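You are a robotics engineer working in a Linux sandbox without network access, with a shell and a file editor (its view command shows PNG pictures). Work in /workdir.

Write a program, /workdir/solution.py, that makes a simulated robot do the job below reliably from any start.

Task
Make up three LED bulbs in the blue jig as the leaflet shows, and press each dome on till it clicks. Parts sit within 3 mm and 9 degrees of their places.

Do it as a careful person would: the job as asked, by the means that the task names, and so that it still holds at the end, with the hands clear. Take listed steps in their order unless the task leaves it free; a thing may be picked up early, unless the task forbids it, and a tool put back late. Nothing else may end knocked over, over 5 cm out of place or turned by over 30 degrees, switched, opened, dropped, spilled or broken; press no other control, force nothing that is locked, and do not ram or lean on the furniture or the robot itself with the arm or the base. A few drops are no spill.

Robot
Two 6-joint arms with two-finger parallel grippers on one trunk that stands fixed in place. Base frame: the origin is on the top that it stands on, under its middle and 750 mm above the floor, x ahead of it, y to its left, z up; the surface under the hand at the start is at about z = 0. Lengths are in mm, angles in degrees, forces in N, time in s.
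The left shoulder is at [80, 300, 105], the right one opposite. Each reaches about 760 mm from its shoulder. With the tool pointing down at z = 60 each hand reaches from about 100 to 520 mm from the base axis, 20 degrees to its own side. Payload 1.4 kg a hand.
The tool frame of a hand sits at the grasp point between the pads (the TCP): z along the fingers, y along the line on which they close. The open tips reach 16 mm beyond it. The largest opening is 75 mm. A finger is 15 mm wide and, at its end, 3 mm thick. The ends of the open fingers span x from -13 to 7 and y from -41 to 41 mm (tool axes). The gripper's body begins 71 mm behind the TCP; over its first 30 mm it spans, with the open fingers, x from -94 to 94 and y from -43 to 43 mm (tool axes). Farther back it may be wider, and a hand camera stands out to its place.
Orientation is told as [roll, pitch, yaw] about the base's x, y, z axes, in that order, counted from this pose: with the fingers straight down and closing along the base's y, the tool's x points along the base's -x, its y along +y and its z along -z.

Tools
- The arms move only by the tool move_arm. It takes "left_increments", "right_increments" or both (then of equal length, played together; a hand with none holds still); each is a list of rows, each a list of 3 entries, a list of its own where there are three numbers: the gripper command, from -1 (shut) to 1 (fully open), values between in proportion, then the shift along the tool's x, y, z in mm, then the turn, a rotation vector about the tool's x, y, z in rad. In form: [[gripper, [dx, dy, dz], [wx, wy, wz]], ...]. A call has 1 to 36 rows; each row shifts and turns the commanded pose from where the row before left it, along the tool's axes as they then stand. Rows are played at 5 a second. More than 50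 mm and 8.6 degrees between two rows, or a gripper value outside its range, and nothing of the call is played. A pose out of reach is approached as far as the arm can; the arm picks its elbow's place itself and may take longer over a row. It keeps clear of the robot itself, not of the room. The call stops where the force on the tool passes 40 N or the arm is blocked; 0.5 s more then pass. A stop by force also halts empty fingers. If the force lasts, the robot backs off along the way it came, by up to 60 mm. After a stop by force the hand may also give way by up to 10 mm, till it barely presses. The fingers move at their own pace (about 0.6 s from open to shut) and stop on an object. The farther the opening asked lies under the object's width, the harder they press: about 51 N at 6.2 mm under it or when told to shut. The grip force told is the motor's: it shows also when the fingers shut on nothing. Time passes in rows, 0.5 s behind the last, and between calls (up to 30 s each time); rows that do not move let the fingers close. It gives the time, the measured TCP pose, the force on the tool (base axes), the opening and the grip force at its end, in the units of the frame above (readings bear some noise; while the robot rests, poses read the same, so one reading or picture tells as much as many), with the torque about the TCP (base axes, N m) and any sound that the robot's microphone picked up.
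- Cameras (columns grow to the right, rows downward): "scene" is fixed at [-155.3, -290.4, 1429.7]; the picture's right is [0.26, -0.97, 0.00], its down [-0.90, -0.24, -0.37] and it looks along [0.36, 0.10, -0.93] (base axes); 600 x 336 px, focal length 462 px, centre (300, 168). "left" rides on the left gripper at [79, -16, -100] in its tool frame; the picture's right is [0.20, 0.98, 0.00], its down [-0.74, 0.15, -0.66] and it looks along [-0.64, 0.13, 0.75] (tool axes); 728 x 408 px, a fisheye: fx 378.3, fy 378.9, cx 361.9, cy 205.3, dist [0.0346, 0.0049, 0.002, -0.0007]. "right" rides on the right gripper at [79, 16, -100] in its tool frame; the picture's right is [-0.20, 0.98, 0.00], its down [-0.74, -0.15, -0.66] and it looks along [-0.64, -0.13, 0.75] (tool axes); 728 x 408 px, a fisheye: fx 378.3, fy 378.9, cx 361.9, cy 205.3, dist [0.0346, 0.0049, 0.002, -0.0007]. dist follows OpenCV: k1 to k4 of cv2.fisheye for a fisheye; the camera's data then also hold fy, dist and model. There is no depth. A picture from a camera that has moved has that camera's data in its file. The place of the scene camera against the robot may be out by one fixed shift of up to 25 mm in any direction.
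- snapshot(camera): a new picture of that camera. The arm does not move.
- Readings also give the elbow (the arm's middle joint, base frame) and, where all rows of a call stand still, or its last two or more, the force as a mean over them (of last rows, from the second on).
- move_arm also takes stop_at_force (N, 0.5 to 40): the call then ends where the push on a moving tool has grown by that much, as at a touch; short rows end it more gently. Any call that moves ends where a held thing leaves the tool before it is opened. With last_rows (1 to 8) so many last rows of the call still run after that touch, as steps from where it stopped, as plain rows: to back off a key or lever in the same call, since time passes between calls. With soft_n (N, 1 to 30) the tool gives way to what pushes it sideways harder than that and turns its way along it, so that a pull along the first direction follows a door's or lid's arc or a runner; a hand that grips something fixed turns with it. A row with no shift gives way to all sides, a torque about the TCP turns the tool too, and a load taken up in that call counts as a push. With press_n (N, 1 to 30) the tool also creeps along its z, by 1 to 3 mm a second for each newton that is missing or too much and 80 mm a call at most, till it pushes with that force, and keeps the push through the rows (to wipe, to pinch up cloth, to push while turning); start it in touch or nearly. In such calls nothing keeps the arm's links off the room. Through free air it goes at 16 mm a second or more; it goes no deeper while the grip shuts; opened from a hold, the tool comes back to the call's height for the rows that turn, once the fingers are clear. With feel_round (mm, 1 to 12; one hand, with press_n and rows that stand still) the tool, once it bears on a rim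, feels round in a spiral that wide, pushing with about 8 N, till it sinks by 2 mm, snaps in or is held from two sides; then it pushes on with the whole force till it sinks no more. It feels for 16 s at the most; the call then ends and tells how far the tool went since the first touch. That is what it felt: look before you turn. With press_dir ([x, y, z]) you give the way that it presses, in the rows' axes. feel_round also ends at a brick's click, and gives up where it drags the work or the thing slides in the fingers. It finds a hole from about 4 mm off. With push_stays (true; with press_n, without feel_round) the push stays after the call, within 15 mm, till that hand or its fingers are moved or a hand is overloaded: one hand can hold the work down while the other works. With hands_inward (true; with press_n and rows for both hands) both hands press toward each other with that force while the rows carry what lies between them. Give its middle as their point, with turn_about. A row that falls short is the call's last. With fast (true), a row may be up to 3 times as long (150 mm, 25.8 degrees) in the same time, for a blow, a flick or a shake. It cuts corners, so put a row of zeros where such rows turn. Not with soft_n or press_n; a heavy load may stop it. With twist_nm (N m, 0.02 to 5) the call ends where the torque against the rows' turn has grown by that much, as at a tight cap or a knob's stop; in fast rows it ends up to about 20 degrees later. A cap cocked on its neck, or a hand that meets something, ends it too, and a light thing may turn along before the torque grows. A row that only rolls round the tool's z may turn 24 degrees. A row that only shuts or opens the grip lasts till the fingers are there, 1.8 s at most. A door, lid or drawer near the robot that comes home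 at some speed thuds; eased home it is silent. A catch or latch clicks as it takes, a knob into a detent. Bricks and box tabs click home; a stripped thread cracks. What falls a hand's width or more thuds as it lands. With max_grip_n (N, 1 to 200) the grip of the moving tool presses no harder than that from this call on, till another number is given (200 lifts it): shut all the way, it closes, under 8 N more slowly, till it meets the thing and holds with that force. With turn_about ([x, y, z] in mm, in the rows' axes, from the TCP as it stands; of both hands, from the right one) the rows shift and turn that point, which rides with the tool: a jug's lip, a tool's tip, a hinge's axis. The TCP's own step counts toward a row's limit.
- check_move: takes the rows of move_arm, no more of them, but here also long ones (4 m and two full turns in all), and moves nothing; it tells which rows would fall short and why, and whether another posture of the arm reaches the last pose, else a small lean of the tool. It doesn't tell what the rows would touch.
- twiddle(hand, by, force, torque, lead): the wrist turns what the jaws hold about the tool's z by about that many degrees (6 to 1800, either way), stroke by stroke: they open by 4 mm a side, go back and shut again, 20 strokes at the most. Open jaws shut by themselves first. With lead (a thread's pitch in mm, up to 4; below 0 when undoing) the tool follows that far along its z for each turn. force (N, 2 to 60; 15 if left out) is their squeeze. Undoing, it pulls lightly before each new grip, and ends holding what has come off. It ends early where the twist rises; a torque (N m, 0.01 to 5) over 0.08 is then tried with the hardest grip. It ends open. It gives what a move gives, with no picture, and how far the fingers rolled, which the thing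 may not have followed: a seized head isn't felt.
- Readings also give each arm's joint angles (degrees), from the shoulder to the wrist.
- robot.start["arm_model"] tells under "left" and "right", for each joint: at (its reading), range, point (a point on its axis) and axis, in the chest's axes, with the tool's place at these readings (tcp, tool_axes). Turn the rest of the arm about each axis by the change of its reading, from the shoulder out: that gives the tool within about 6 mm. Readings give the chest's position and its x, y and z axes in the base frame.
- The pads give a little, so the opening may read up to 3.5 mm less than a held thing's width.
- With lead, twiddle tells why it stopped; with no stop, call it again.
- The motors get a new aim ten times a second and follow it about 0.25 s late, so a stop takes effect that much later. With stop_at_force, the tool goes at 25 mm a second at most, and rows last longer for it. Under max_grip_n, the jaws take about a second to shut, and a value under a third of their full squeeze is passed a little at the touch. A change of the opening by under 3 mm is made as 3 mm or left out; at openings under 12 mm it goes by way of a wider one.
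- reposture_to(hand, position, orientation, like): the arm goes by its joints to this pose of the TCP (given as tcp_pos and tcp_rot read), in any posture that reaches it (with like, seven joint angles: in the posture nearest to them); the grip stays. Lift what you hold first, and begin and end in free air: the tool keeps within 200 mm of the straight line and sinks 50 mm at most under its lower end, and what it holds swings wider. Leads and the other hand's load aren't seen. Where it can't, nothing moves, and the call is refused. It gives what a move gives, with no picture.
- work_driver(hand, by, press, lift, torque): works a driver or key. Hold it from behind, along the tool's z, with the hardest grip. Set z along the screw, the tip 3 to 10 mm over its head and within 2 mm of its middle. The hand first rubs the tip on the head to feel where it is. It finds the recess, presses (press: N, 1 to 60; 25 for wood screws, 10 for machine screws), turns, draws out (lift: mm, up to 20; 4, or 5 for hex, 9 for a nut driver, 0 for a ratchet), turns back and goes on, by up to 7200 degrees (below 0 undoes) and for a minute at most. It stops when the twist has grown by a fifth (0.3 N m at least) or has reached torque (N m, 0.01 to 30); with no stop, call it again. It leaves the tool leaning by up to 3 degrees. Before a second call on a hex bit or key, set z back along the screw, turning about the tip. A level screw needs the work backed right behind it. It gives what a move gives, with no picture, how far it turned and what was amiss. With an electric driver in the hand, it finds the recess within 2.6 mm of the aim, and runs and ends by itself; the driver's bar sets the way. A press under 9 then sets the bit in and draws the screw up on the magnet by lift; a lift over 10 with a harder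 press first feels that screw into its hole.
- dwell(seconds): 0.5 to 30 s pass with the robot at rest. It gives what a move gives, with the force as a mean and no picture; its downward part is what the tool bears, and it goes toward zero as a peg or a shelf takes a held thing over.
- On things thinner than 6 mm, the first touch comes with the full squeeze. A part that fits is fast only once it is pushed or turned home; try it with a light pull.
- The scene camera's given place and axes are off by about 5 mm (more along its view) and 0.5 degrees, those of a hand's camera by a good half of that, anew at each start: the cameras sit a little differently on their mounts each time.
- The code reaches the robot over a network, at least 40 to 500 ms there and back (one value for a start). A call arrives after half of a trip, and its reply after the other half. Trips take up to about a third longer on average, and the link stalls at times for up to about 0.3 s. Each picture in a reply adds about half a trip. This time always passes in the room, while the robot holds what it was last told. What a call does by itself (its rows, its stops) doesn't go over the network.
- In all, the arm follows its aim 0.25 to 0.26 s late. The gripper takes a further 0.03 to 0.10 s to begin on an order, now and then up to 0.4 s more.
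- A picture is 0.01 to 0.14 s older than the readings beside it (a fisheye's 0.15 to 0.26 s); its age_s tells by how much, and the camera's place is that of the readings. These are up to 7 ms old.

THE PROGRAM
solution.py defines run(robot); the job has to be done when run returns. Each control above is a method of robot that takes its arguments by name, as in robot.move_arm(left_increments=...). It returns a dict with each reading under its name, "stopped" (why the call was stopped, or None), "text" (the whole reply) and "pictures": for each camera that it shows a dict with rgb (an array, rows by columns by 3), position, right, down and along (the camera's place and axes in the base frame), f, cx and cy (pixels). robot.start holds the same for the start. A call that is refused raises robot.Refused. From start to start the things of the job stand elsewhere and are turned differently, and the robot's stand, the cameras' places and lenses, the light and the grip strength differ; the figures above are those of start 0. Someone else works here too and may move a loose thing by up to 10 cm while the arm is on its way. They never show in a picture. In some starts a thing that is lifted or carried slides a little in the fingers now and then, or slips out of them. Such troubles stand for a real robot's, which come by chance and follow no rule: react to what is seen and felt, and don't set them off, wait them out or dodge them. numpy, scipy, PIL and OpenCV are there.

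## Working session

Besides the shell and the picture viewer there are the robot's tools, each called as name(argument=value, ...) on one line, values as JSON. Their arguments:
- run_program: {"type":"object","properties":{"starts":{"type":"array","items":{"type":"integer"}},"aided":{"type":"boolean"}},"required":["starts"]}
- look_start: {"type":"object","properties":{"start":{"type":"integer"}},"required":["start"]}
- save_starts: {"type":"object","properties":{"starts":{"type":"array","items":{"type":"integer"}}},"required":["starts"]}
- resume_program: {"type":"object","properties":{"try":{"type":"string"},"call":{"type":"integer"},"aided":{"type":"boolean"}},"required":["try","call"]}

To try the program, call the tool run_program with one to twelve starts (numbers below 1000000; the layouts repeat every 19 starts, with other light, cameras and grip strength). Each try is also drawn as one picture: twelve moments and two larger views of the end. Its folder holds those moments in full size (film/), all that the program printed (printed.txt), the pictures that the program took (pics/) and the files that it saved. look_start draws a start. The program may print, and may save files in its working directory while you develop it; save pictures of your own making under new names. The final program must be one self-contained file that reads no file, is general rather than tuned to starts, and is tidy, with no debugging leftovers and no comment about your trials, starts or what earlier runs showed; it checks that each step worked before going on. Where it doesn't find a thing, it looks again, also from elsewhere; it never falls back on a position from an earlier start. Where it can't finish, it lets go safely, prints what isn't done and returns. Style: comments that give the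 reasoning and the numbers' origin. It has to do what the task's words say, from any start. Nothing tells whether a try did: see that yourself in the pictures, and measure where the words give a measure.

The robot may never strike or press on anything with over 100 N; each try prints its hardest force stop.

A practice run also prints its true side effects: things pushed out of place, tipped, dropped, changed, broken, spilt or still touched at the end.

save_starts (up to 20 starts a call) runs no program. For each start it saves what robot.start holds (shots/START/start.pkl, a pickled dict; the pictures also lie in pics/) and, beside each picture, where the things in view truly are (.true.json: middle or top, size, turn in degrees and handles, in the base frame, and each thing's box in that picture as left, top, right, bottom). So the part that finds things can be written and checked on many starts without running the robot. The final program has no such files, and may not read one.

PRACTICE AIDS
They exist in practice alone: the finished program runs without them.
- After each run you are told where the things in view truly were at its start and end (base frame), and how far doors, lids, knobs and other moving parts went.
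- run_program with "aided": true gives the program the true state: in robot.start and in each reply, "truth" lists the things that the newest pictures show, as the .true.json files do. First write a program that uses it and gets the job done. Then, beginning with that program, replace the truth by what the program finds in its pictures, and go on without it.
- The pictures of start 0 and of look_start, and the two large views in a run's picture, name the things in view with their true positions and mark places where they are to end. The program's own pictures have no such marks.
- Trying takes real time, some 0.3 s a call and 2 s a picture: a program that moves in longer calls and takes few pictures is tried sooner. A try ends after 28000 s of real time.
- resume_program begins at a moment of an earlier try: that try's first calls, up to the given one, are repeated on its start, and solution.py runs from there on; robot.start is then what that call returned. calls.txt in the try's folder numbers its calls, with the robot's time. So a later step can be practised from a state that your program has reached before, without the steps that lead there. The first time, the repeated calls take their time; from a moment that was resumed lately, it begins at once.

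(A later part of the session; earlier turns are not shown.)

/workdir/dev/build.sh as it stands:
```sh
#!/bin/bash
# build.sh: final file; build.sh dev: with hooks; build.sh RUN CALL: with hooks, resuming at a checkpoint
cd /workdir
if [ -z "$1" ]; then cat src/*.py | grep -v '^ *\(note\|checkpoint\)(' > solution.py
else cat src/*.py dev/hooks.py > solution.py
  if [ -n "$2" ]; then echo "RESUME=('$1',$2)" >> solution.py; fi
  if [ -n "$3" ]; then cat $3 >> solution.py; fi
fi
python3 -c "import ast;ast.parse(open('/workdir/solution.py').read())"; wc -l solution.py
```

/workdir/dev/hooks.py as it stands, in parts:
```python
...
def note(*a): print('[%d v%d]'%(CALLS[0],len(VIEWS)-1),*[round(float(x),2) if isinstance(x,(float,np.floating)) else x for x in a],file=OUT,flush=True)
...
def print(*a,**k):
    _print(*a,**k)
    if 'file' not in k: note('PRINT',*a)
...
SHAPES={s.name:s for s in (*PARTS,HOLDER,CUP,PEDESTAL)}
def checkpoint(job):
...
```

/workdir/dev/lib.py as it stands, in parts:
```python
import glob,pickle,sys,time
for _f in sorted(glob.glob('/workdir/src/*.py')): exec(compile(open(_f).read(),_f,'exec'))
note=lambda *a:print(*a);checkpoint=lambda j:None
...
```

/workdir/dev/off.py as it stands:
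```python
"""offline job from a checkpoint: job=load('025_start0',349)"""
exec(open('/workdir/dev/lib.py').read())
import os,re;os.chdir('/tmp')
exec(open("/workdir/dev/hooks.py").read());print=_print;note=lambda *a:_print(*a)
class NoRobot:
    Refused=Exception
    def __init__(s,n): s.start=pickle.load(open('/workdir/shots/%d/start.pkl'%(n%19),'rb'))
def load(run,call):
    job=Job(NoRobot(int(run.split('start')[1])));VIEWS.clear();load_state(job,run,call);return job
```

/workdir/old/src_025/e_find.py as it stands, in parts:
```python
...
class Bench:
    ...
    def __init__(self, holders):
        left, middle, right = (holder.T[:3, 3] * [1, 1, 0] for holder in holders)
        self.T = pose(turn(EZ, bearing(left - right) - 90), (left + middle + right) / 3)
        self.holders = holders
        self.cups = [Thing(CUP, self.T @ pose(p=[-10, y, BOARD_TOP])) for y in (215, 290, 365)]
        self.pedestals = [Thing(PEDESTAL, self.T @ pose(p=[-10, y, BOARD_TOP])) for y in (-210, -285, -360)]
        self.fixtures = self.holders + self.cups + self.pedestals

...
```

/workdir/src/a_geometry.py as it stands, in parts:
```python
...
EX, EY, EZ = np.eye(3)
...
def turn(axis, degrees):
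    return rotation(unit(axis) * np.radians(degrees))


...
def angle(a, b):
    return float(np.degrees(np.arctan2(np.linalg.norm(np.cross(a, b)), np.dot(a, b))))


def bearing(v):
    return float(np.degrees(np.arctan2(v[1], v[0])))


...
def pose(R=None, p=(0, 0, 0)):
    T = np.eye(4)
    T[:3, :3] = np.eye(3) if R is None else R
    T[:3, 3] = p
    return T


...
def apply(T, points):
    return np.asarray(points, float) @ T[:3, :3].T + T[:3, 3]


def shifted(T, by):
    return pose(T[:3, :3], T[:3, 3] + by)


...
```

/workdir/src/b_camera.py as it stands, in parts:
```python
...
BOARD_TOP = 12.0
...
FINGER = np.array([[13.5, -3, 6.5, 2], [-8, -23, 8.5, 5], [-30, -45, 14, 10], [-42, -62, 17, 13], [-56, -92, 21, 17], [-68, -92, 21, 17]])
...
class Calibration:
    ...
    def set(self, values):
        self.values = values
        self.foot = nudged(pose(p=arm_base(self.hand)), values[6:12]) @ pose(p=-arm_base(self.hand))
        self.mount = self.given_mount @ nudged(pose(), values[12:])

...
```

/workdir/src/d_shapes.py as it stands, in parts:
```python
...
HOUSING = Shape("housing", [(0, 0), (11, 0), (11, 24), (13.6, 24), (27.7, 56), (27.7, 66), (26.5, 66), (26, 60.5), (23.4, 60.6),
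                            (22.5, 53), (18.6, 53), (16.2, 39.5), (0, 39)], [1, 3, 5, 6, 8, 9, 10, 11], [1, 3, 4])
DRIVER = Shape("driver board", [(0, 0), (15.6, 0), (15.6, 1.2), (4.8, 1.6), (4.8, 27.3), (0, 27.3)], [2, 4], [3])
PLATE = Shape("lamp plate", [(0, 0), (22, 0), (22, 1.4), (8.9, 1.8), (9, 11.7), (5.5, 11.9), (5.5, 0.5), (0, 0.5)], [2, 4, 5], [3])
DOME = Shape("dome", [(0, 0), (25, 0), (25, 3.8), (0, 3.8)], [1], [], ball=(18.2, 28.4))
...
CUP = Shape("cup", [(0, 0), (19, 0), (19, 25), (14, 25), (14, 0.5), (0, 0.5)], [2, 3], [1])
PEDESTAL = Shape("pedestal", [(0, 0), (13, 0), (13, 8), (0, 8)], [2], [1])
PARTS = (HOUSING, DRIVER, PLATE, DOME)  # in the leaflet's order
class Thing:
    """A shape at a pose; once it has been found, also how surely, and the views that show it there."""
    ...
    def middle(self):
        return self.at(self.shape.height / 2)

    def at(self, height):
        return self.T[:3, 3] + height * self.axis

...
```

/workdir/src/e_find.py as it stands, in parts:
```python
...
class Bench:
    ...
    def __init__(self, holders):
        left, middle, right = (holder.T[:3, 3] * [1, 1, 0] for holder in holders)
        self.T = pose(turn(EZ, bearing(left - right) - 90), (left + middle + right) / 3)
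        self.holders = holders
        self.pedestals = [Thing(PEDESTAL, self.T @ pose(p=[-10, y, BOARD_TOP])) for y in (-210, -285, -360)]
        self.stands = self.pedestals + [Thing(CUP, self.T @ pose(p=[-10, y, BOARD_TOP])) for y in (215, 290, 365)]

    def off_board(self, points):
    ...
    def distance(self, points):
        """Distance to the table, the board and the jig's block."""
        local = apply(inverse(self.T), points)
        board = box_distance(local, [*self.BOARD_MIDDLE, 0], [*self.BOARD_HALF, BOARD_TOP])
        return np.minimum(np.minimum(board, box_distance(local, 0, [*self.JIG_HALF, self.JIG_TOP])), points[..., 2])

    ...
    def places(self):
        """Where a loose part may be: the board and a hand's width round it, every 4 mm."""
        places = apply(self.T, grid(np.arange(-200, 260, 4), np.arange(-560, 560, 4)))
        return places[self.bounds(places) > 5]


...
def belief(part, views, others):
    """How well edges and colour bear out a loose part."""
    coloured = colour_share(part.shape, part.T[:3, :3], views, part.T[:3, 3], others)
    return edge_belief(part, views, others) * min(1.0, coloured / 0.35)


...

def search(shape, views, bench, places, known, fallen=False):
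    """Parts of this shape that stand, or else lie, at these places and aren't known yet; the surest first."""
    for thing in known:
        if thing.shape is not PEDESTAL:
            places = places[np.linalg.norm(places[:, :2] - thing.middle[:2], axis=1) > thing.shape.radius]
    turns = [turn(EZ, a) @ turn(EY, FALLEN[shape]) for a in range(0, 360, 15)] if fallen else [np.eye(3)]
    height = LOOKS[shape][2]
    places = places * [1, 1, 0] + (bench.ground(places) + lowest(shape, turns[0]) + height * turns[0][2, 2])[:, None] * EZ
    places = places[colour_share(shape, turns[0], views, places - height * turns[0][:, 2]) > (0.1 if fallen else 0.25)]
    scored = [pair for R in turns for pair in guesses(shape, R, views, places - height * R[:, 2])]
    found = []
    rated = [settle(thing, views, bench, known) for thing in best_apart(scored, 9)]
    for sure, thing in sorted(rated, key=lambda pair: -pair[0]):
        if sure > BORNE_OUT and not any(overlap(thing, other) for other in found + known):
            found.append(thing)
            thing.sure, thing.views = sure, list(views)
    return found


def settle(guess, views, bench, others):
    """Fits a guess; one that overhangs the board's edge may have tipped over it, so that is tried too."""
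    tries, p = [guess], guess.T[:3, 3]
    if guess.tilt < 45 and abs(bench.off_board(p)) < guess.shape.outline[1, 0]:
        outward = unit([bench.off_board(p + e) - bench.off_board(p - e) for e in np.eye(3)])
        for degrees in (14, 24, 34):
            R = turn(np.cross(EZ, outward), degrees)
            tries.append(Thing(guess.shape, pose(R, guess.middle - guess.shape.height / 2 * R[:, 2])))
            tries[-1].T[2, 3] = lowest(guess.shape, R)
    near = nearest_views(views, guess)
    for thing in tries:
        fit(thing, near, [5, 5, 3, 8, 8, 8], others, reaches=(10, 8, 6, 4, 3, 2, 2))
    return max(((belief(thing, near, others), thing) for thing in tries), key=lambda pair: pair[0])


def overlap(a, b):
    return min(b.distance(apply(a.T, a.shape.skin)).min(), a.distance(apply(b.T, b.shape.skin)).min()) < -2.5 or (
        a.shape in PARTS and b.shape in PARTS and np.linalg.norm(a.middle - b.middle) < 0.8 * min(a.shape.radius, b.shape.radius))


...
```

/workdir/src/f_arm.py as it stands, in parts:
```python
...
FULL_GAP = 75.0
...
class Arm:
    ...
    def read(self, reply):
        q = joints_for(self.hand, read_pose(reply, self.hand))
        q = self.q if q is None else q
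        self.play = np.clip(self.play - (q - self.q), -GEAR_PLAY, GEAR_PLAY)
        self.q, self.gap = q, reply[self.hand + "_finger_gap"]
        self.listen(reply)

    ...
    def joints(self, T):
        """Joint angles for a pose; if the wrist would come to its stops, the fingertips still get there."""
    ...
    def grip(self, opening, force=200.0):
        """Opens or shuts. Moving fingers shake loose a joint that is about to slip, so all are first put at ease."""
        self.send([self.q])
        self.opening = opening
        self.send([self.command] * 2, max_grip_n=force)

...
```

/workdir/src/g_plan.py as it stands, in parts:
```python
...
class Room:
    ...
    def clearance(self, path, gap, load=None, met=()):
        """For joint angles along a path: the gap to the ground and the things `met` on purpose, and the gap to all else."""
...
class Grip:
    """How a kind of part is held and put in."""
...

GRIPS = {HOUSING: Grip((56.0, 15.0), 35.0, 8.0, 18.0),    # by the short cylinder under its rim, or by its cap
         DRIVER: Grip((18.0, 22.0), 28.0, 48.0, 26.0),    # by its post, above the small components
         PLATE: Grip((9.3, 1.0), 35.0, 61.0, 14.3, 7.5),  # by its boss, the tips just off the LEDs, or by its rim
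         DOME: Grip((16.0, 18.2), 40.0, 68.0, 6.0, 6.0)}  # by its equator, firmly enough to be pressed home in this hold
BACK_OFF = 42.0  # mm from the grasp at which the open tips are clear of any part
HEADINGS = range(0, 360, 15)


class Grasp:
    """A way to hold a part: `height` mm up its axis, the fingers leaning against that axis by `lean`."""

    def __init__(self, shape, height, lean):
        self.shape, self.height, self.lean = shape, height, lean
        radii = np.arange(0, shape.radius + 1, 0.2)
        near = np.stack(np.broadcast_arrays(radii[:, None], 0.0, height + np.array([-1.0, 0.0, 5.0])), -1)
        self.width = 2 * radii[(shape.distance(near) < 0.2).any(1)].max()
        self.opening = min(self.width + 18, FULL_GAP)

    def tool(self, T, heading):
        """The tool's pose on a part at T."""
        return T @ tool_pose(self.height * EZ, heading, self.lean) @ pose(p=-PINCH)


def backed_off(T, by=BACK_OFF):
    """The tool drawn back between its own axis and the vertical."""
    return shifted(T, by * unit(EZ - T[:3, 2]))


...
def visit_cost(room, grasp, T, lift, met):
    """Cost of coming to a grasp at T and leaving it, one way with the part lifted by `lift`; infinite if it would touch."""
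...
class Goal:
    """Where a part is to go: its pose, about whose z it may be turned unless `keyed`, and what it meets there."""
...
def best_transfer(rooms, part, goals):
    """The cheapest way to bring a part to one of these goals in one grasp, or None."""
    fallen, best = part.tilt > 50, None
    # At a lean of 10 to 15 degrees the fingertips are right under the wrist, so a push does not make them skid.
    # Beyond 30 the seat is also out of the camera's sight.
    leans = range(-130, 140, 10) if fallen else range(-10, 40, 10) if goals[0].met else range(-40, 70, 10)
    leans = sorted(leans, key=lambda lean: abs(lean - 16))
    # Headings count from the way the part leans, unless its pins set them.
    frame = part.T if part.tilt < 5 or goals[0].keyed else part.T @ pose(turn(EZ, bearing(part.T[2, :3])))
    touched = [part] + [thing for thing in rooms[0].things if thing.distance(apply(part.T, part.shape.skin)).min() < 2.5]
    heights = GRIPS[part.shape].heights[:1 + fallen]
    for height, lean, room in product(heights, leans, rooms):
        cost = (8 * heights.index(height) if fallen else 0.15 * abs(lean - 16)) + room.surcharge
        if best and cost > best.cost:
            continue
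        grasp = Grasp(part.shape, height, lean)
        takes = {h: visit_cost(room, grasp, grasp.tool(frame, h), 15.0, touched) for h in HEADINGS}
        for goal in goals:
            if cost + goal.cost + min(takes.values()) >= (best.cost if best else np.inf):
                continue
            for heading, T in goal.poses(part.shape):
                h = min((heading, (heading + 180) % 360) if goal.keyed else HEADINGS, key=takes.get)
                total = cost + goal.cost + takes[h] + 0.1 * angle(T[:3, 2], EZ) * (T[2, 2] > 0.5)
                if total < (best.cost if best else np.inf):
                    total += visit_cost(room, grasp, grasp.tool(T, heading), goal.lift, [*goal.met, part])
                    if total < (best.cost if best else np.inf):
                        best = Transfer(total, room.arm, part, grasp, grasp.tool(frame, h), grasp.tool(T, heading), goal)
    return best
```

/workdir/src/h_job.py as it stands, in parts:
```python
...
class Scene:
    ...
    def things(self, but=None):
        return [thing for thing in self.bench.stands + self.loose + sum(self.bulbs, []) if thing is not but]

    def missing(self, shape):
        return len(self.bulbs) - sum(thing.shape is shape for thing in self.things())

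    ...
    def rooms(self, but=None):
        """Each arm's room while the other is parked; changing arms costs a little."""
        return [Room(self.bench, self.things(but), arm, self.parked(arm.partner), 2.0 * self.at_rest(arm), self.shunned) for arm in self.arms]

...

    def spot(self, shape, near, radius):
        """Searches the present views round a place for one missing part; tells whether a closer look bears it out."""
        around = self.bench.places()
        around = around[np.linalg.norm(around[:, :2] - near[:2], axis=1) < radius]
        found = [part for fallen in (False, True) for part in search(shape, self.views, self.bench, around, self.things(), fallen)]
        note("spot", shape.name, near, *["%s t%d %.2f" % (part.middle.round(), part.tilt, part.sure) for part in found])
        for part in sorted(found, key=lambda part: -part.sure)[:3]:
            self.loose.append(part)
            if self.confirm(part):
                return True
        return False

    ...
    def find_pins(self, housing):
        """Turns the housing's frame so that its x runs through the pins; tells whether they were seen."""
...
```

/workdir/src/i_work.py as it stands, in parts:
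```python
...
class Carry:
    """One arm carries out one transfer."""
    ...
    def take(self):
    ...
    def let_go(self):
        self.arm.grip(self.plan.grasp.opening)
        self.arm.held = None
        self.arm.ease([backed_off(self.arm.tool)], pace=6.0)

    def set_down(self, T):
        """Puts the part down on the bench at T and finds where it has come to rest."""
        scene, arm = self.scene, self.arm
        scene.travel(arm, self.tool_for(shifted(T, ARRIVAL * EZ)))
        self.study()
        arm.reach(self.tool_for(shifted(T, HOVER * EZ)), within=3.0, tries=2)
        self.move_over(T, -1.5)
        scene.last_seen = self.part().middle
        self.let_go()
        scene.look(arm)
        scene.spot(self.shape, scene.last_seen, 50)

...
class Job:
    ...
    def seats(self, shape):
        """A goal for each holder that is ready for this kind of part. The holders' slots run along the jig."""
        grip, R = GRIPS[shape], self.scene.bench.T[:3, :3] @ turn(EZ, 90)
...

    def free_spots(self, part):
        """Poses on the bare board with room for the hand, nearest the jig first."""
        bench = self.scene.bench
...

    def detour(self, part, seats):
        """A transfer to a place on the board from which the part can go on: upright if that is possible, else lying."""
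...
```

View /workdir/v/a.png

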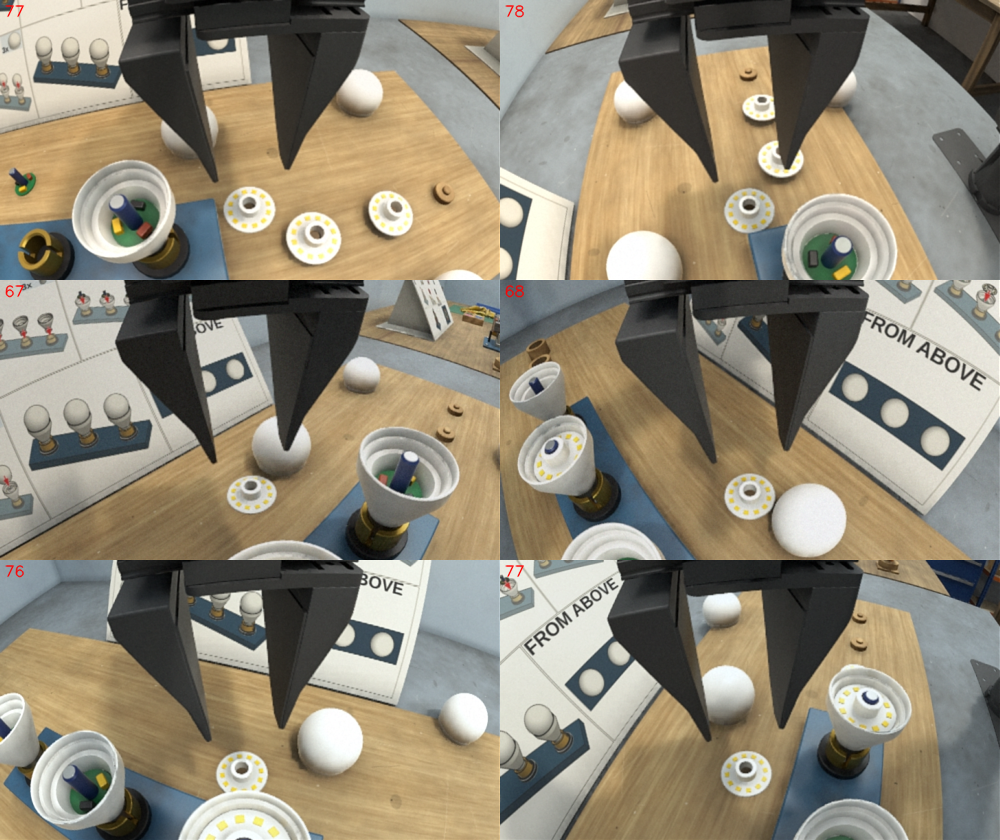

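```bash
cd /workdir && python3 - <<'E'
def sub(p,a,b,n=1):
    s=open(p).read();assert s.count(a)==n,(p,a,s.count(a));open(p,'w').write(s.replace(a,b))
# grasp
sub('src/g_plan.py','''HEADINGS = range(0, 360, 15)

''','''HEADINGS = range(0, 360, 15)
PAD = np.array([[x, 0, z] for z in np.arange(-50, 14.0) for x in np.arange(*(np.interp(-z, -FINGER[:, 0], FINGER[:, k]) for k in (1, 2)))])

''')
sub('src/g_plan.py','''    """A way to hold a part: `height` mm up its axis, the fingers leaning against that axis by `lean`."""

    def __init__(self, shape, height, lean):''','''    """A way to hold a part: `height` mm up its axis, the fingers leaning against that axis by `lean` and opened `spare` mm too wide."""

    def __init__(self, shape, height, lean, spare):''')
sub('src/g_plan.py','''        self.opening = min(self.width + 18, FULL_GAP)
''','''        self.opening = min(self.width + spare, FULL_GAP)
        # The fingers widen toward the hand, so at some leans they would shut on a wider piece of the part instead.
        self.sound = shape.distance(apply(self.tool(pose(), 0), PAD + (self.width / 2 + 1.5) * EY)).min() > 0.4
''')
sub('src/g_plan.py','''    for height, lean, room in product(heights, leans, rooms):
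        cost = (8 * heights.index(height) if fallen else 0.15 * abs(lean - 16)) + room.surcharge
        if best and cost > best.cost:
            continue
        grasp = Grasp(part.shape, height, lean)
''','''    for spare, height, lean, room in product((18, 9), heights, leans, rooms):  # the narrower opening is for tight places
        cost = (8 * heights.index(height) if fallen else 0.15 * abs(lean - 16)) + 1.5 * (18 - spare) + room.surcharge
        grasp = Grasp(part.shape, height, lean, spare)
        if not grasp.sound or best and cost > best.cost:
            continue
''')
# let go
sub('src/i_work.py','''        self.arm.grip(self.plan.grasp.opening)
        self.arm.held = None''','''        self.arm.grip(min(max(self.plan.grasp.opening, self.arm.gap + 8), FULL_GAP))  # wider if it caught the part elsewhere
        self.arm.held = None''')
# search
sub('src/e_find.py','''def search(shape, views, bench, places, known, fallen=False):
    """Parts of this shape that stand, or else lie, at these places and aren't known yet; the surest first."""''','''def search(shape, views, bench, places, known, fallen, give=2.5):
    """New parts of this shape that stand, or else lie, at these places, at most `give` mm into known things; the surest first."""''')
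sub('src/e_find.py','not any(overlap(thing, other) for other in found + known)','not any(overlap(thing, other, give) for other in found + known)')
sub('src/e_find.py','''def overlap(a, b):
    return min(b.distance(apply(a.T, a.shape.skin)).min(), a.distance(apply(b.T, b.shape.skin)).min()) < -2.5 or (''','''def overlap(a, b, give):
    return min(b.distance(apply(a.T, a.shape.skin)).min(), a.distance(apply(b.T, b.shape.skin)).min()) < -give or (''')
sub('src/e_find.py','''    return max(((belief(thing, near, others), thing) for thing in tries), key=lambda pair: pair[0])
''','''    # A plate also fits its own rim upside down, but then with its boss deep in the board.
    afloat = [bench.distance(apply(thing.T, thing.shape.skin)).min() > -5 for thing in tries]
    return max(((belief(thing, near, others) * ok, thing) for thing, ok in zip(tries, afloat)), key=lambda pair: pair[0])
''')
sub('src/h_job.py','''        found = [part for fallen in (False, True) for part in search(shape, self.views, self.bench, around, self.things(), fallen)]
''','''        # What fell may have pushed its neighbours aside, so it may reach into their old places.
        found = [part for fallen in (False, True) for part in search(shape, self.views, self.bench, around, self.things(), fallen, 12.0)]
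''')
sub('src/h_job.py','''        for part in sorted(found, key=lambda part: -part.sure)[:3]:''','''        for part in sorted(found, key=lambda part: 0.15 * (part.tilt > 50) - part.sure)[:3]:  # in doubt, standing is likelier''')
E
cat > dev/t43.py <<'E'
exec(open('/workdir/dev/off.py').read())
print({(s.name,h):[l for l in range(-130,140,10) if Grasp(s,h,l,18).sound] for s in PARTS for h in GRIPS[s].heights if s is not DOME})
for run,call,shape in (('038_start52',127,HOUSING),('038_start68',131,HOUSING),('037_start60',275,DOME),('038_start57',290,DRIVER),('038_start61',238,DRIVER),('038_start57',123,HOUSING)):
  job=load(run,call);sc=job.scene;t=time.time()
  part=max([p for p in sc.loose if p.shape is shape],key=lambda p:p.tilt if shape is not DOME else -p.middle[0])
  plan=job.detour(part,job.seats(shape))
  print(run,part.middle,part.tilt,plan and (plan.arm.hand,round(plan.cost),plan.grasp.lean,plan.grasp.height,plan.grasp.opening,plan.part_at[:3,3],round(angle(plan.part_at[:3,2],EZ))),'%.0fs'%(time.time()-t))
E
python3 dev/t43.py
```

```text
{('housing', 56.0): [-130, -120, -110, -100, -90, -80, -70, -60, -50, -40, -30, -20, -10, 0, 10, 20, 30, 40, 50, 60, 70, 80, 90, 100, 110, 120, 130], ('housing', 15.0): [-130, -120, -110, -100, -90, -80, -70, 120, 130], ('driver board', 18.0): [-70, -60, -50, -40, -30, -20, -10, 0, 10, 20, 30, 40, 50, 60, 70, 80, 90, 100, 110], ('driver board', 22.0): [-80, -70, -60, -50, -40, -30, -20, -10, 0, 10, 20, 30, 40, 50, 60, 70, 80, 90, 100, 110, 120], ('lamp plate', 9.3): [-50, -40, -30, -20, -10, 0, 10, 20, 30, 40, 50, 60, 70, 80, 90], ('lamp plate', 1.0): [-130, -120, -110, -100, -90, -80, -70, -60, -50, -40, -30, -20, -10, 0, 10, 20, 30, 40, 50, 60, 70, 80, 90, 100, 110, 120, 130]}
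038_start52 [300.54 -21.28  31.66] 73.56266512435818 None 4s
038_start68 [ 176.59 -253.94   19.1 ] 74.12769252058072 None 3s
037_start60 [ 175.43 -259.2    35.4 ] 1.4732345258507331 ('right', 29, -20, 16.0, np.float64(74.4), array([ 388.8 , -184.71,   12.  ]), 0) 8s
038_start57 [234.43  52.72  22.11] 112.03270226283465 ('left', 7, 110, 18.0, np.float64(27.6), array([242.44, -42.63,  27.09]), 113) 20s
038_start61 [ 397.6  -117.27   21.65] 110.49791647456227 None 6s
038_start57 [ 239.01 -262.59   31.31] 74.2240399866303 ('right', 20, 30, 56.0, np.float64(73.6), array([ 465.3 , -157.13,   12.  ]), 0) 4s
```

```bash
cd /workdir && cat > dev/t41.py <<'E'
exec(open('/workdir/dev/off.py').read())
for run,call,shape in (('038_start52',127,HOUSING),('038_start68',131,HOUSING),('038_start61',238,DRIVER)):
  job=load(run,call);sc=job.scene
  part=max([p for p in sc.loose if p.shape is shape],key=lambda p:p.tilt);print(run,part.middle,part.axis,part.tilt,[(t.shape.name,t.middle.round()) for t in sc.things() if np.linalg.norm(t.middle-part.middle)<130])
  frame=part.T@pose(turn(EZ,bearing(part.T[2,:3])))
  touched=[part]+[t for t in sc.things() if t.distance(apply(part.T,part.shape.skin)).min()<2.5];print([t.shape.name for t in touched])
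  for room in sc.rooms():
   for hh in GRIPS[shape].heights:
    out=[]
    for lean in range(-150,160,10):
        g=Grasp(shape,hh,lean,9)
        if not g.sound: continue
        for h in HEADINGS:
            T=g.tool(frame,h)
            if T[2,2]>-.3 or abs(T[2,1])>.55: continue
            qs=[room.arm.calibration.joints(w) for w in (T,backed_off(T),shifted(T,15*EZ),backed_off(T,21))]
            if min(map(joint_room,qs))>0:
                cl,re=room.clearance(qs,g.opening,met=touched)
                if min(re.min(),cl[[0,1,3]].min())>-5: out.append('%d/%d:j%d c%.0f,%.0f r%.0f%s'%(lean,h,min(map(joint_room,qs)),cl[0],cl[[1,3]].min(),re.min(),'*' if visit_cost(room,g,T,15,touched)<np.inf else ''))
    print(room.arm.hand,hh,*out)
E
python3 dev/t41.py
```

```text
038_start52 [300.54 -21.28  31.66] [-0.93  0.23  0.28] 73.56266512435818 [('cup', array([295.,  33.,  24.])), ('cup', array([293., 108.,  24.])), ('housing', array([301., -21.,  32.])), ('holder', array([308., -86.,  45.])), ('housing', array([309., -86.,  73.]))]
['housing', 'housing']
left 56.0 -100/30:j6 c4,4 r-2 -90/15:j7 c4,6 r-2 -90/30:j21 c4,4 r-3 -80/15:j20 c4,6 r-2 -80/30:j34 c4,3 r-3 -70/0:j17 c2,8 r-3 -70/15:j32 c4,5 r-2 -70/30:j46 c4,2 r-3 -60/0:j28 c2,7 r-3 -60/15:j42 c4,5 r-2 -60/30:j57 c4,2 r-2 -50/0:j39 c1,7 r-2 -50/15:j52 c4,4 r-3 -50/30:j49 c4,2 r-2 -50/345:j25 c-5,4 r-2 -40/0:j49 c-0,6 r-2 -40/15:j53 c4,4 r-2 -40/30:j42 c4,2 r-2 -40/330:j25 c-4,2 r1 -40/345:j37 c-4,4 r1 -30/0:j55 c-1,6 r-2 -30/15:j46 c5,4 r-2 -30/30:j36 c4,2 r-2 -30/330:j39 c-4,2 r11 -30/345:j49 c-3,4 r3 -20/0:j47 c-1,6 r-2 -20/15:j39 c5,4 r-2 -20/30:j31 c4,2 r-2 -20/330:j37 c-3,2 r11 -20/345:j43 c-3,4 r3 -10/30:j28 c3,2 r-2 30/210:j6 c1,2 r-0 40/210:j3 c4,2 r-2
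left 15.0 -90/15:j0 c-3,7 r0 -90/30:j16 c-2,5 r16 -80/15:j17 c-3,6 r-1 -80/30:j32 c-2,4 r12 -70/15:j30 c-3,5 r-1 -70/30:j45 c-1,2 r9
right 56.0 -70/0:j17 c2,8 r-3 -60/0:j22 c2,7 r-3 -60/15:j4 c4,5 r-2 -50/0:j26 c1,7 r-2 -50/15:j9 c4,4 r-3 -50/345:j42 c-5,4 r-2 -40/0:j29 c-0,6 r-2 -40/15:j14 c4,4 r-2 -40/330:j34 c-4,2 r1 -40/345:j40 c-4,4 r1 -30/0:j31 c-1,6 r-2 -30/15:j17 c5,4 r-2 -30/30:j4 c4,2 r-2 -30/330:j27 c-4,2 r11 -30/345:j33 c-3,4 r3 -20/0:j31 c-1,6 r-2 -20/15:j20 c5,4 r-2 -20/30:j10 c4,2 r-2 -20/330:j17 c-3,2 r11 -20/345:j25 c-3,4 r3 -10/330:j2 c-3,2 r6 30/150:j41 c-4,2 r-3 30/165:j35 c-3,4 r1 30/180:j28 c-0,6 r-2 30/195:j21 c4,4 r-2 30/210:j10 c1,2 r-0 40/150:j35 c-3,2 r11 40/165:j30 c-3,4 r3 40/180:j24 c-0,7 r-2 40/195:j18 c4,4 r-2 40/210:j4 c4,2 r-2 50/150:j30 c-3,2 r12 50/165:j25 c-4,4 r4 50/180:j20 c1,7 r-2 50/195:j13 c4,4 r-2 60/150:j25 c-2,2 r12 60/165:j20 c-5,4 r4 60/180:j16 c2,7 r-2 60/195:j8 c4,4 r-2 70/150:j19 c-3,2 r3 70/165:j14 c-4,5 r1 70/180:j11 c2,8 r-2 70/195:j2 c4,5 r-2 80/180:j6 c1,8 r-4
right 15.0
038_start68 [ 176.59 -253.94   19.1 ] [-0.4  -0.88  0.27] 74.12769252058072 [('dome', array([ 213., -317.,   35.])), ('housing', array([ 177., -254.,   19.]))]
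['housing', 'housing']
left 56.0
left 15.0 120/180:j56 c-4,10 r10
right 56.0 -90/345:j9 c2,6 r-4
right 15.0 -100/0:j12 c-2,10 r4 -90/0:j16 c-0,9 r-2
038_start61 [ 397.6  -117.27   21.65] [-0.78  0.52 -0.35] 110.49791647456227 [('driver board', array([ 398., -117.,   22.])), ('holder', array([323., -92.,  45.])), ('housing', array([324., -92.,  72.])), ('holder', array([ 325., -187.,   45.])), ('housing', array([ 326., -187.,   72.])), ('driver board', array([ 325., -187.,   94.]))]
['driver board', 'driver board']
left 18.0
left 22.0
right 18.0
right 22.0
```

```bash
cd /workdir && grep -n "FALLEN\|fallen" src/*.py dev/t18.py | cut -c1-220
```

```text
src/e_find.py:135:# Degrees by which a part leans when it has fallen over, from the two corners of its outline that then touch.
src/e_find.py:136:FALLEN = {HOUSING: 74.0, DRIVER: 113.0, PLATE: 180.0, DOME: 100.0}
src/e_find.py:171:def search(shape, views, bench, places, known, fallen, give=2.5):
src/e_find.py:176:    turns = [turn(EZ, a) @ turn(EY, FALLEN[shape]) for a in range(0, 360, 15)] if fallen else [np.eye(3)]
src/e_find.py:179:    places = places[colour_share(shape, turns[0], views, places - height * turns[0][:, 2]) > (0.1 if fallen else 0.25)]
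src/g_plan.py:103:        self.heights, self.force = heights, force  # mm up its axis: the usual place, then one for a part that has fallen over
src/g_plan.py:186:    fallen, best = part.tilt > 50, None
src/g_plan.py:189:    leans = range(-130, 140, 10) if fallen else range(-10, 40, 10) if goals[0].met else range(-40, 70, 10)
src/g_plan.py:194:    heights = GRIPS[part.shape].heights[:1 + fallen]
src/g_plan.py:196:        cost = (8 * heights.index(height) if fallen else 0.15 * abs(lean - 16)) + 1.5 * (18 - spare) + room.surcharge
src/h_job.py:111:        for fallen, shape in product((False, True), PARTS):
src/h_job.py:113:                self.loose += search(shape, self.views, self.bench, self.bench.places(), self.things(), fallen)[:self.missing(shape)]
src/h_job.py:133:        found = [part for fallen in (False, True) for part in search(shape, self.views, self.bench, around, self.things(), fallen, 12.0)]
src/i_work.py:224:        lying = [Goal(T, tilts=(FALLEN[shape], -FALLEN[shape]), cost=0.01 * np.linalg.norm(T[:3, 3] - upright[0].T[:3, 3]))
dev/t18.py:11:    for fallen,shape in product((False,True),PARTS):
dev/t18.py:12:        f=search(shape,V,bench,bench.places(),known+found,fallen);have=sum(p.shape is shape for p in found)
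```

```bash
cd /workdir && cat > dev/sub.py <<'E'
def sub(p,a,b,n=1):
    p='/workdir/src/'+p+'.py' if '/' not in p else p
    s=open(p).read();assert s.count(a)==n,(p,a,s.count(a));open(p,'w').write(s.replace(a,b))
E
python3 - <<'E'
exec(open('/workdir/dev/sub.py').read())
sub('e_find','''# Degrees by which a part leans when it has fallen over, from the two corners of its outline that then touch.
FALLEN = {HOUSING: 74.0, DRIVER: 113.0, PLATE: 180.0, DOME: 100.0}''','''# Degrees by which a part can lean at rest: standing, lying (on two corners of its outline; a dome only if propped), upside down.
RESTS = {HOUSING: (0, 74, 180), DRIVER: (0, 113, 180), PLATE: (0, 180), DOME: (0, 90, 180)}''')
sub('e_find','''def search(shape, views, bench, places, known, fallen, give=2.5):
    """New parts of this shape that stand, or else lie, at these places, at most `give` mm into known things; the surest first."""
    for thing in known:
        if thing.shape is not PEDESTAL:''','''def search(shape, views, bench, places, known, tilt, give=2.5):
    """New parts of this shape that rest at these places with about that tilt, at most `give` mm into known things; the surest first."""
    for thing in known:
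        if thing not in bench.stands:''')
sub('e_find','''    turns = [turn(EZ, a) @ turn(EY, FALLEN[shape]) for a in range(0, 360, 15)] if fallen else [np.eye(3)]''','''    turns = [turn(EZ, a) @ turn(EY, tilt) for a in (range(0, 360, 15) if tilt % 180 else [0])]''')
sub('e_find','> (0.1 if fallen else 0.25)]','> (0.1 if tilt else 0.25)]')
sub('e_find','''        self.stands = self.pedestals + [Thing(CUP, self.T @ pose(p=[-10, y, BOARD_TOP])) for y in (215, 290, 365)]
''','''        self.cups = [Thing(CUP, self.T @ pose(p=[-10, y, BOARD_TOP])) for y in (215, 290, 365)]
        self.stands = self.pedestals + self.cups
''')
sub('h_job','''        for fallen, shape in product((False, True), PARTS):
            if self.missing(shape):
                self.loose += search(shape, self.views, self.bench, self.bench.places(), self.things(), fallen)[:self.missing(shape)]''','''        for tilt, shape in sorted(((tilt, shape) for shape in PARTS for tilt in RESTS[shape]), key=lambda pair: pair[0]):
            if self.missing(shape):
                self.loose += search(shape, self.views, self.bench, self.bench.places(), self.things(), tilt)[:self.missing(shape)]''')
sub('h_job','''[part for fallen in (False, True) for part in search(shape, self.views, self.bench, around, self.things(), fallen, 12.0)]''','''[part for tilt in RESTS[shape] for part in search(shape, self.views, self.bench, around, self.things(), tilt, 12.0)]''')
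sub('h_job','''        for part in sorted(found, key=lambda part: 0.15 * (part.tilt > 50) - part.sure)[:3]:  # in doubt, standing is likelier
''','''        for part in sorted(found, key=lambda part: 0.15 * (part.tilt > 50) - part.sure)[:3] + list(expected):  # standing is likelier
''')
sub('h_job','''    def spot(self, shape, near, radius):''','''    def spot(self, shape, near, radius, expected=()):''')
sub('i_work','''        scene.spot(self.shape, scene.last_seen, 50)''','''        scene.spot(self.shape, scene.last_seen, 50, [Thing(self.shape, T)])''')
sub('g_plan','''mm up its axis: the usual place, then one for a part that has fallen over''','''mm up its axis: the usual place, then those for a part that has fallen over''')
sub('g_plan','''GRIPS = {HOUSING: Grip((56.0, 15.0), 35.0, 8.0, 18.0),    # by the short cylinder under its rim, or by its cap
         DRIVER: Grip((18.0, 22.0), 28.0, 48.0, 26.0),    # by its post, above the small components
         PLATE: Grip((9.3, 1.0), 35.0, 61.0, 14.3, 7.5),  # by its boss, the tips just off the LEDs, or by its rim
         DOME: Grip((16.0, 18.2), 40.0, 68.0, 6.0, 6.0)}  # by its equator, firmly enough to be pressed home in this hold''',
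'''GRIPS = {HOUSING: Grip((56.0, 15.0), 35.0, 8.0, 18.0),       # by the short cylinder under its rim, or by its cap
         DRIVER: Grip((18.0, 22.0, 0.6), 28.0, 48.0, 26.0),  # by its post, above the small components, or by its rim
         PLATE: Grip((9.3, 1.0), 35.0, 61.0, 14.3, 7.5),     # by its boss, the tips just off the LEDs, or by its rim
         DOME: Grip((16.0, 18.2), 40.0, 68.0, 6.0, 6.0)}     # by its equator, firmly enough to be pressed home in this hold''')
sub('g_plan','range(-130, 140, 10) if fallen','range(-160, 170, 10) if fallen')
sub('g_plan','heights[:1 + fallen]','heights[:None if fallen else 1]')
sub('i_work','''        lying = [Goal(T, tilts=(FALLEN[shape], -FALLEN[shape]), cost=0.01 * np.linalg.norm(T[:3, 3] - upright[0].T[:3, 3]))
                 for T in spots if upright and part.tilt > 50]
        while lying and not plan:
            plan = best_transfer(rooms, part, lying)
            if not plan:
                break
            lying.remove(plan.goal)
            if not best_transfer(self.scene.rooms(part), Thing(shape, plan.part_at), upright):
                plan = None
        return plan

    def next_transfer(self, shape):
        scene, seats = self.scene, self.seats(shape)
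        # Far parts go first: only one arm reaches them, and they should get the holder on that side.
        parts = sorted((part for part in scene.loose if part.shape is shape), key=lambda part: -abs(part.middle[1]))
        for part in parts:
            if part.tilt < 6 and (shape is not HOUSING or scene.find_pins(part)):
                plan = best_transfer(scene.rooms(), part, seats)
                if plan:
                    return plan
        for part in parts:
            plan = self.detour(part, seats)
            if plan:
                return plan
''','''        if plan or not upright or part.tilt < 50 or shape is PLATE:
            return plan
        if shape is DOME:  # on the board it would roll over again; a cup holds it, 3.7 mm down in its mouth
            spots = [pose(p=cup.at(CUP.height - 3.7)) for cup in self.scene.bench.cups
                     if all(other.distance(cup.at(40)) > 30 for other in self.scene.loose)]
        lying = [Goal(T, tilts=(RESTS[shape][1], -RESTS[shape][1]), cost=0.01 * np.linalg.norm(T[:3, 3] - upright[0].T[:3, 3])) for T in spots]
        while lying:
            plan = best_transfer(rooms, part, lying)
            if not plan or best_transfer(self.scene.rooms(part), Thing(shape, plan.part_at), upright):
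                return plan
            lying.remove(plan.goal)
        return None

    def direct(self, part, seats):
        """A transfer straight to one of the seats."""
        ready = part.tilt < 6 and (part.shape is not HOUSING or self.scene.find_pins(part))
        return best_transfer(self.scene.rooms(), part, seats) if ready else None

    def next_transfer(self, shape):
        scene, seats = self.scene, self.seats(shape)
        # Far parts go first: only one arm reaches them, and they should get the holder on that side.
        parts = sorted((part for part in scene.loose if part.shape is shape), key=lambda part: -abs(part.middle[1]))
        # Before them goes what lies beside a holder, where the next part seated would hem it in.
        urgent = [part for part in parts if part.tilt > 50 and any(np.linalg.norm(part.middle - seat.T[:3, 3]) < 110 for seat in seats)]
        for way, candidates in ((self.detour, urgent), (self.direct, parts), (self.detour, parts)):
            for part in candidates:
                plan = way(part, seats)
                if plan:
                    return plan
''')
E
cat dev/t18.py; python3 dev/t43.py | tail -6
```

```text
"""survey search on all saved surveys"""
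exec(open('/workdir/dev/lib.py').read())
KEY={'housing':HOUSING,'driver':DRIVER,'plate':PLATE,'dome':DOME}
def get(run):
    if run.startswith('006'): return loadcal(run,['survey'])[0]
    V,cal,D=views_of(run)
    for v,d in zip(V,D['views']): v.truth=d['truth']
    return V[:25]
for run in sys.argv[1:]:
    V=get(run);t0=time.time();bench=find_bench(V);known=bench.stands+bench.holders;found=[]
    for fallen,shape in product((False,True),PARTS):
        f=search(shape,V,bench,bench.places(),known+found,fallen);have=sum(p.shape is shape for p in found)
        for k,p in enumerate(f): p.extra=k+have>=3
        found+=f
    T=[(next(s for k,s in KEY.items() if k in t['name']),np.array(t['centre']),t.get('tilt')) for t in alltruth(V) if any(k in t['name'] for k in KEY) and 'centre' in t]
    out=[]
    for p in found:
        d=min([np.linalg.norm(c-p.middle) for s,c,_ in T if s is p.shape]);out.append('%s%s t%d %.2f%s'%(p.shape.name[:2],'+' if p.extra else '',p.tilt,p.sure,' FALSE%s'%p.middle.round() if d>30 else ''))
    miss=[(s.name,c,t) for s,c,t in T if min([np.linalg.norm(c-p.middle) for p in found if p.shape is s]+[99])>30]
    print(run,'%.0fs'%(time.time()-t0),' | '.join(out),'\n   MISSED',miss,flush=True)
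038_start52 [300.54 -21.28  31.66] 73.56266512435818 None 4s
038_start68 [ 176.59 -253.94   19.1 ] 74.12769252058072 None 3s
037_start60 [ 175.43 -259.2    35.4 ] 1.4732345258507331 ('right', 29, -20, 16.0, np.float64(74.4), array([ 388.8 , -184.71,   12.  ]), 0) 8s
038_start57 [234.43  52.72  22.11] 112.03270226283465 ('right', 30, -70, 0.6, np.float64(49.2), array([423.33, -97.69,  22.03]), 40) 12s
038_start61 [ 397.6  -117.27   21.65] 110.49791647456227 ('right', 24, -120, 0.6, np.float64(49.2), array([ 256.86, -351.1 ,   27.09]), 113) 21s
038_start57 [ 239.01 -262.59   31.31] 74.2240399866303 ('right', 20, 30, 56.0, np.float64(73.6), array([ 465.3 , -157.13,   12.  ]), 0) 4s
```

```bash
cd /workdir && python3 - <<'E'
exec(open('/workdir/dev/sub.py').read())
sub('/workdir/dev/t18.py','for fallen,shape in product((False,True),PARTS):','for fallen,shape in sorted(((t,s) for s in PARTS for t in RESTS[s]),key=lambda p:p[0]):')
E
cat > dev/t44.py <<'E'
"""all detour plans at the checkpoints before each detour in the given runs"""
exec(open('/workdir/dev/off.py').read())
for run in sys.argv[1:]:
  L=open('/workdir/runs/%s/log.txt'%run).read().split('\n');cp=None;seen=set()
  for l in L:
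    if 'CHECKPOINT' in l: cp=int(l.split()[3])
    m=re.search(r'PLAN (.*?) (left|right) .*\] (\S+) -> ',l)
    if m and float(m.group(3))>50 and m.group(1) not in seen:
        seen.add(m.group(1));job=load(run,cp);sc=job.scene;shape=SHAPES[m.group(1)];t=time.time();out=[]
        part=max([p for p in sc.loose if p.shape is shape],key=lambda p:p.tilt);out.append('%s t%d'%(part.middle.round(),part.tilt))
        for _ in range(4):
            plan=job.detour(part,job.seats(shape))
            out.append(plan and '%s c%d l%d h%.0f o%.0f -> %s t%d'%(plan.arm.hand,plan.cost,plan.grasp.lean,plan.grasp.height,plan.grasp.opening,plan.part_at[:2,3].round(),angle(plan.part_at[:3,2],EZ)))
            if not plan or angle(plan.part_at[:3,2],EZ)<50: break
            part.T=plan.part_at
        print(run,shape.name,out,'%.0fs'%(time.time()-t),flush=True)
E
nproc; (python3 dev/t44.py 031_start21 032_start31 034_start32 037_start50 > /tmp/a1.txt 2>&1 &  python3 dev/t44.py 037_start51 031_start24 032_start34 034_start35 037_start39 037_start43 > /tmp/a2.txt 2>&1 & python3 dev/t18.py 037_start50 037_start51 037_start39 037_start43 034_start35 032_start34 032_start44 037_start55 > /tmp/a3.txt 2>&1; wait); cat /tmp/a[123].txt
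```

```text
2
031_start21 driver board ['[441. 361.   9.] t114', 'left c6 l110 h18 o28 -> [237. 159.] t112', 'right c38 l90 h1 o49 -> [238.  47.] t39'] 48s
032_start31 housing ['[412.  38.  32.] t73', 'right c7 l-50 h56 o74 -> [406. -30.] t0'] 6s
032_start31 driver board ['[393. 293.   9.] t115', 'left c7 l110 h18 o28 -> [240.  78.] t112', 'right c29 l-70 h1 o49 -> [ 242. -128.] t39'] 37s
034_start32 driver board ['[171. 152.  10.] t115', 'left c17 l80 h18 o28 -> [429. -84.] t39'] 8s
037_start50 driver board ['[394. 292.   9.] t115', 'left c7 l110 h18 o28 -> [240.  77.] t112', 'right c29 l-70 h1 o49 -> [ 242. -128.] t39'] 24s
037_start51 driver board ['[171. 152.  10.] t115', 'left c17 l80 h18 o28 -> [429. -83.] t39'] 13s
031_start24 housing ['[382. 402.  20.] t73', 'left c6 l90 h56 o74 -> [240. -56.] t73', 'right c7 l-40 h56 o74 -> [ 233. -187.] t0'] 18s
032_start34 housing ['[294. 382.  19.] t72', 'left c4 l100 h56 o74 -> [222.  82.] t73', 'right c28 l-60 h56 o74 -> [443. -92.] t0'] 28s
034_start35 housing ['[228. 282.  20.] t73', 'left c20 l-60 h56 o74 -> [394. -95.] t0'] 4s
037_start39 housing ['[331. 408.  19.] t72', 'left c4 l90 h56 o74 -> [192. -62.] t73', 'right c12 l-60 h56 o74 -> [184. -92.] t0'] 18s
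037_start43 housing ['[382. 403.  20.] t73', 'left c6 l90 h56 o74 -> [240. -55.] t73', 'right c7 l-40 h56 o74 -> [ 234. -186.] t0'] 17s
037_start50 101s ho t1 0.87 | ho t0 0.84 | ho t0 0.75 | dr t0 0.88 | dr t1 0.81 | la t0 0.84 | la t0 0.82 | la t0 0.81 | do t2 0.84 | do t1 0.82 | do t1 0.80 | dr t115 0.80 
   MISSED []
037_start51 62s ho t1 0.80 | ho t0 0.79 | ho t0 0.76 | dr t0 0.85 | dr t3 0.84 | la t1 0.82 | la t1 0.81 | la t0 0.80 | do t0 0.78 | do t2 0.75 | do t3 0.67 | dr t115 0.70 
   MISSED []
037_start39 60s ho t1 0.90 | ho t0 0.79 | dr t0 0.86 | dr t0 0.84 | dr t1 0.75 | la t0 0.87 | la t1 0.84 | la t0 0.83 | do t1 0.79 | do t2 0.77 | do t2 0.76 | ho t72 0.95 
   MISSED []
037_start43 65s ho t0 0.82 | ho t0 0.80 | dr t1 0.85 | dr t2 0.77 | dr t0 0.73 | la t0 0.84 | la t0 0.82 | la t0 0.82 | do t22 0.84 | do t1 0.78 | do t0 0.75 | ho t73 0.93 
   MISSED []
034_start35 67s ho t0 0.78 | ho t0 0.73 | dr t0 0.85 | dr t0 0.85 | dr t0 0.75 | la t0 0.87 | la t0 0.85 | la t0 0.84 | do t0 0.82 | do t2 0.79 | do t4 0.76 | ho t73 0.97 
   MISSED []
032_start34 64s ho t0 0.72 | ho t0 0.66 | dr t0 0.84 | dr t1 0.79 | dr t1 0.73 | la t0 0.83 | la t0 0.82 | la t0 0.80 | do t1 0.83 | do t0 0.80 | do t1 0.79 | ho t72 0.95 
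   MISSED []
032_start44 61s ho t1 0.83 | ho t0 0.79 | ho t0 0.76 | dr t0 0.89 | dr t0 0.87 | dr t0 0.84 | la t0 0.83 | la t0 0.81 | la t0 0.81 | do t22 0.88 | do t1 0.79 | do t4 0.76 
   MISSED []
037_start55 59s ho t0 0.80 | ho t0 0.78 | ho t0 0.70 | dr t0 0.85 | dr t0 0.80 | dr t1 0.76 | la t0 0.85 | la t0 0.83 | la t0 0.82 | do t1 0.81 | do t0 0.78 | do t2 0.74 
   MISSED []
```

```bash
cd /workdir && python3 - <<'E'
exec(open('/workdir/dev/sub.py').read())
sub('i_work','''        while lying:
            plan = best_transfer(rooms, part, lying)
            if not plan or best_transfer(self.scene.rooms(part), Thing(shape, plan.part_at), upright):
                return plan
            lying.remove(plan.goal)
        return None
''','''        best, least = None, np.inf
        while lying and least > 20:  # costs under 20 are those of easy grasps
            plan = best_transfer(rooms, part, lying)
            if not plan or plan.cost > least:
                break
            lying.remove(plan.goal)
            onward = best_transfer(self.scene.rooms(part), Thing(shape, plan.part_at), upright)
            if onward and max(plan.cost, onward.cost) < least:
                best, least = plan, max(plan.cost, onward.cost)
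        return best
''')
E
(python3 dev/t44.py 031_start21 032_start31 > /tmp/a1.txt 2>&1 &  python3 dev/t44.py 032_start34 037_start39 037_start43 038_start61 > /tmp/a2.txt 2>&1; wait); cat /tmp/a[12].txt
```

```text
031_start21 driver board ['[441. 361.   9.] t114', 'left c7 l110 h18 o28 -> [253.   9.] t112', 'right c14 l-70 h18 o28 -> [ 230. -140.] t39'] 28s
032_start31 housing ['[412.  38.  32.] t73', 'right c7 l-50 h56 o74 -> [406. -30.] t0'] 4s
032_start31 driver board ['[393. 293.   9.] t115', 'left c9 l110 h18 o28 -> [258. -31.] t112', 'right c15 l-70 h18 o28 -> [ 242. -128.] t39'] 30s
032_start34 housing ['[294. 382.  19.] t72', 'left c5 l80 h56 o74 -> [271.  25.] t73', 'left c6 l60 h56 o74 -> [243. -41.] t0'] 26s
037_start39 housing ['[331. 408.  19.] t72', 'left c4 l90 h56 o74 -> [192. -62.] t73', 'right c12 l-60 h56 o74 -> [184. -92.] t0'] 11s
037_start43 housing ['[382. 403.  20.] t73', 'left c6 l90 h56 o74 -> [240. -55.] t73', 'right c7 l-40 h56 o74 -> [ 234. -186.] t0'] 11s
038_start61 housing ['[453. -46.  31.] t73', 'right c7 l50 h56 o74 -> [ 411. -236.] t0'] 5s
038_start61 driver board ['[ 398. -117.   22.] t110', 'right c24 l-120 h1 o49 -> [ 268. -439.] t112', 'right c17 l-70 h18 o28 -> [ 243. -133.] t39'] 50s
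```

```bash
cd /workdir && grep "CHECKP\|PLAN" runs/037_start38/log.txt | tail -8 | cut -c1-120; cat > dev/e41.py <<'E'

# ---- experiment: first topple one part of the kind that is next
_adv=Job.advance;DONE=[]
def advance(self,shape):
    if not DONE:
        DONE.append(1);part=[p for p in self.scene.loose if p.shape is shape][0]
        for t in (95,85,75):
            goals=[Goal(shifted(T,8*EZ),tilts=(t,-t)) for T in self.free_spots(part)[:25]]
            plan=best_transfer(self.scene.rooms(),part,goals)
            if plan: break
        note('TOPPLE',t,plan.part_at[:3,3]);self.carry=Carry(self.scene,plan);self.carry.take();self.carry.set_down(plan.part_at);self.carry=None;checkpoint(self)
    _adv(self,shape)
Job.advance=advance
E
```

```text
[228 v53] PLAN lamp plate right 1.27 lean 10 h 9.3 [ 278.35 -408.34   25.9 ] 0.82 -> [ 297.99 -198.78   93.  ] 0.0
[249 v56] CHECKPOINT 249 cpu 53 sim None
[249 v56] PLAN dome right 0.92 lean 20 h 16.0 [ 329.15 -639.84   35.9 ] 3.69 -> [ 293.6  -293.76  100.  ] 0.0
[275 v59] CHECKPOINT 275 cpu 54 sim None
[275 v59] PLAN dome right 1.15 lean 20 h 16.0 [ 403.19 -556.3    35.82] 1.95 -> [ 302.29 -103.83  100.  ] 0.0
[301 v62] CHECKPOINT 301 cpu 55 sim None
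[301 v62] PLAN dome right 3.52 lean 10 h 16.0 [ 412.59 -234.32   35.47] 1.51 -> [ 297.99 -198.78  100.  ] 0.0
[327 v65] CHECKPOINT 327 cpu 57 sim None
```

```bash
cd /workdir && dev/build.sh 037_start38 301 dev/e41.py
```

```text
1919 solution.py
```

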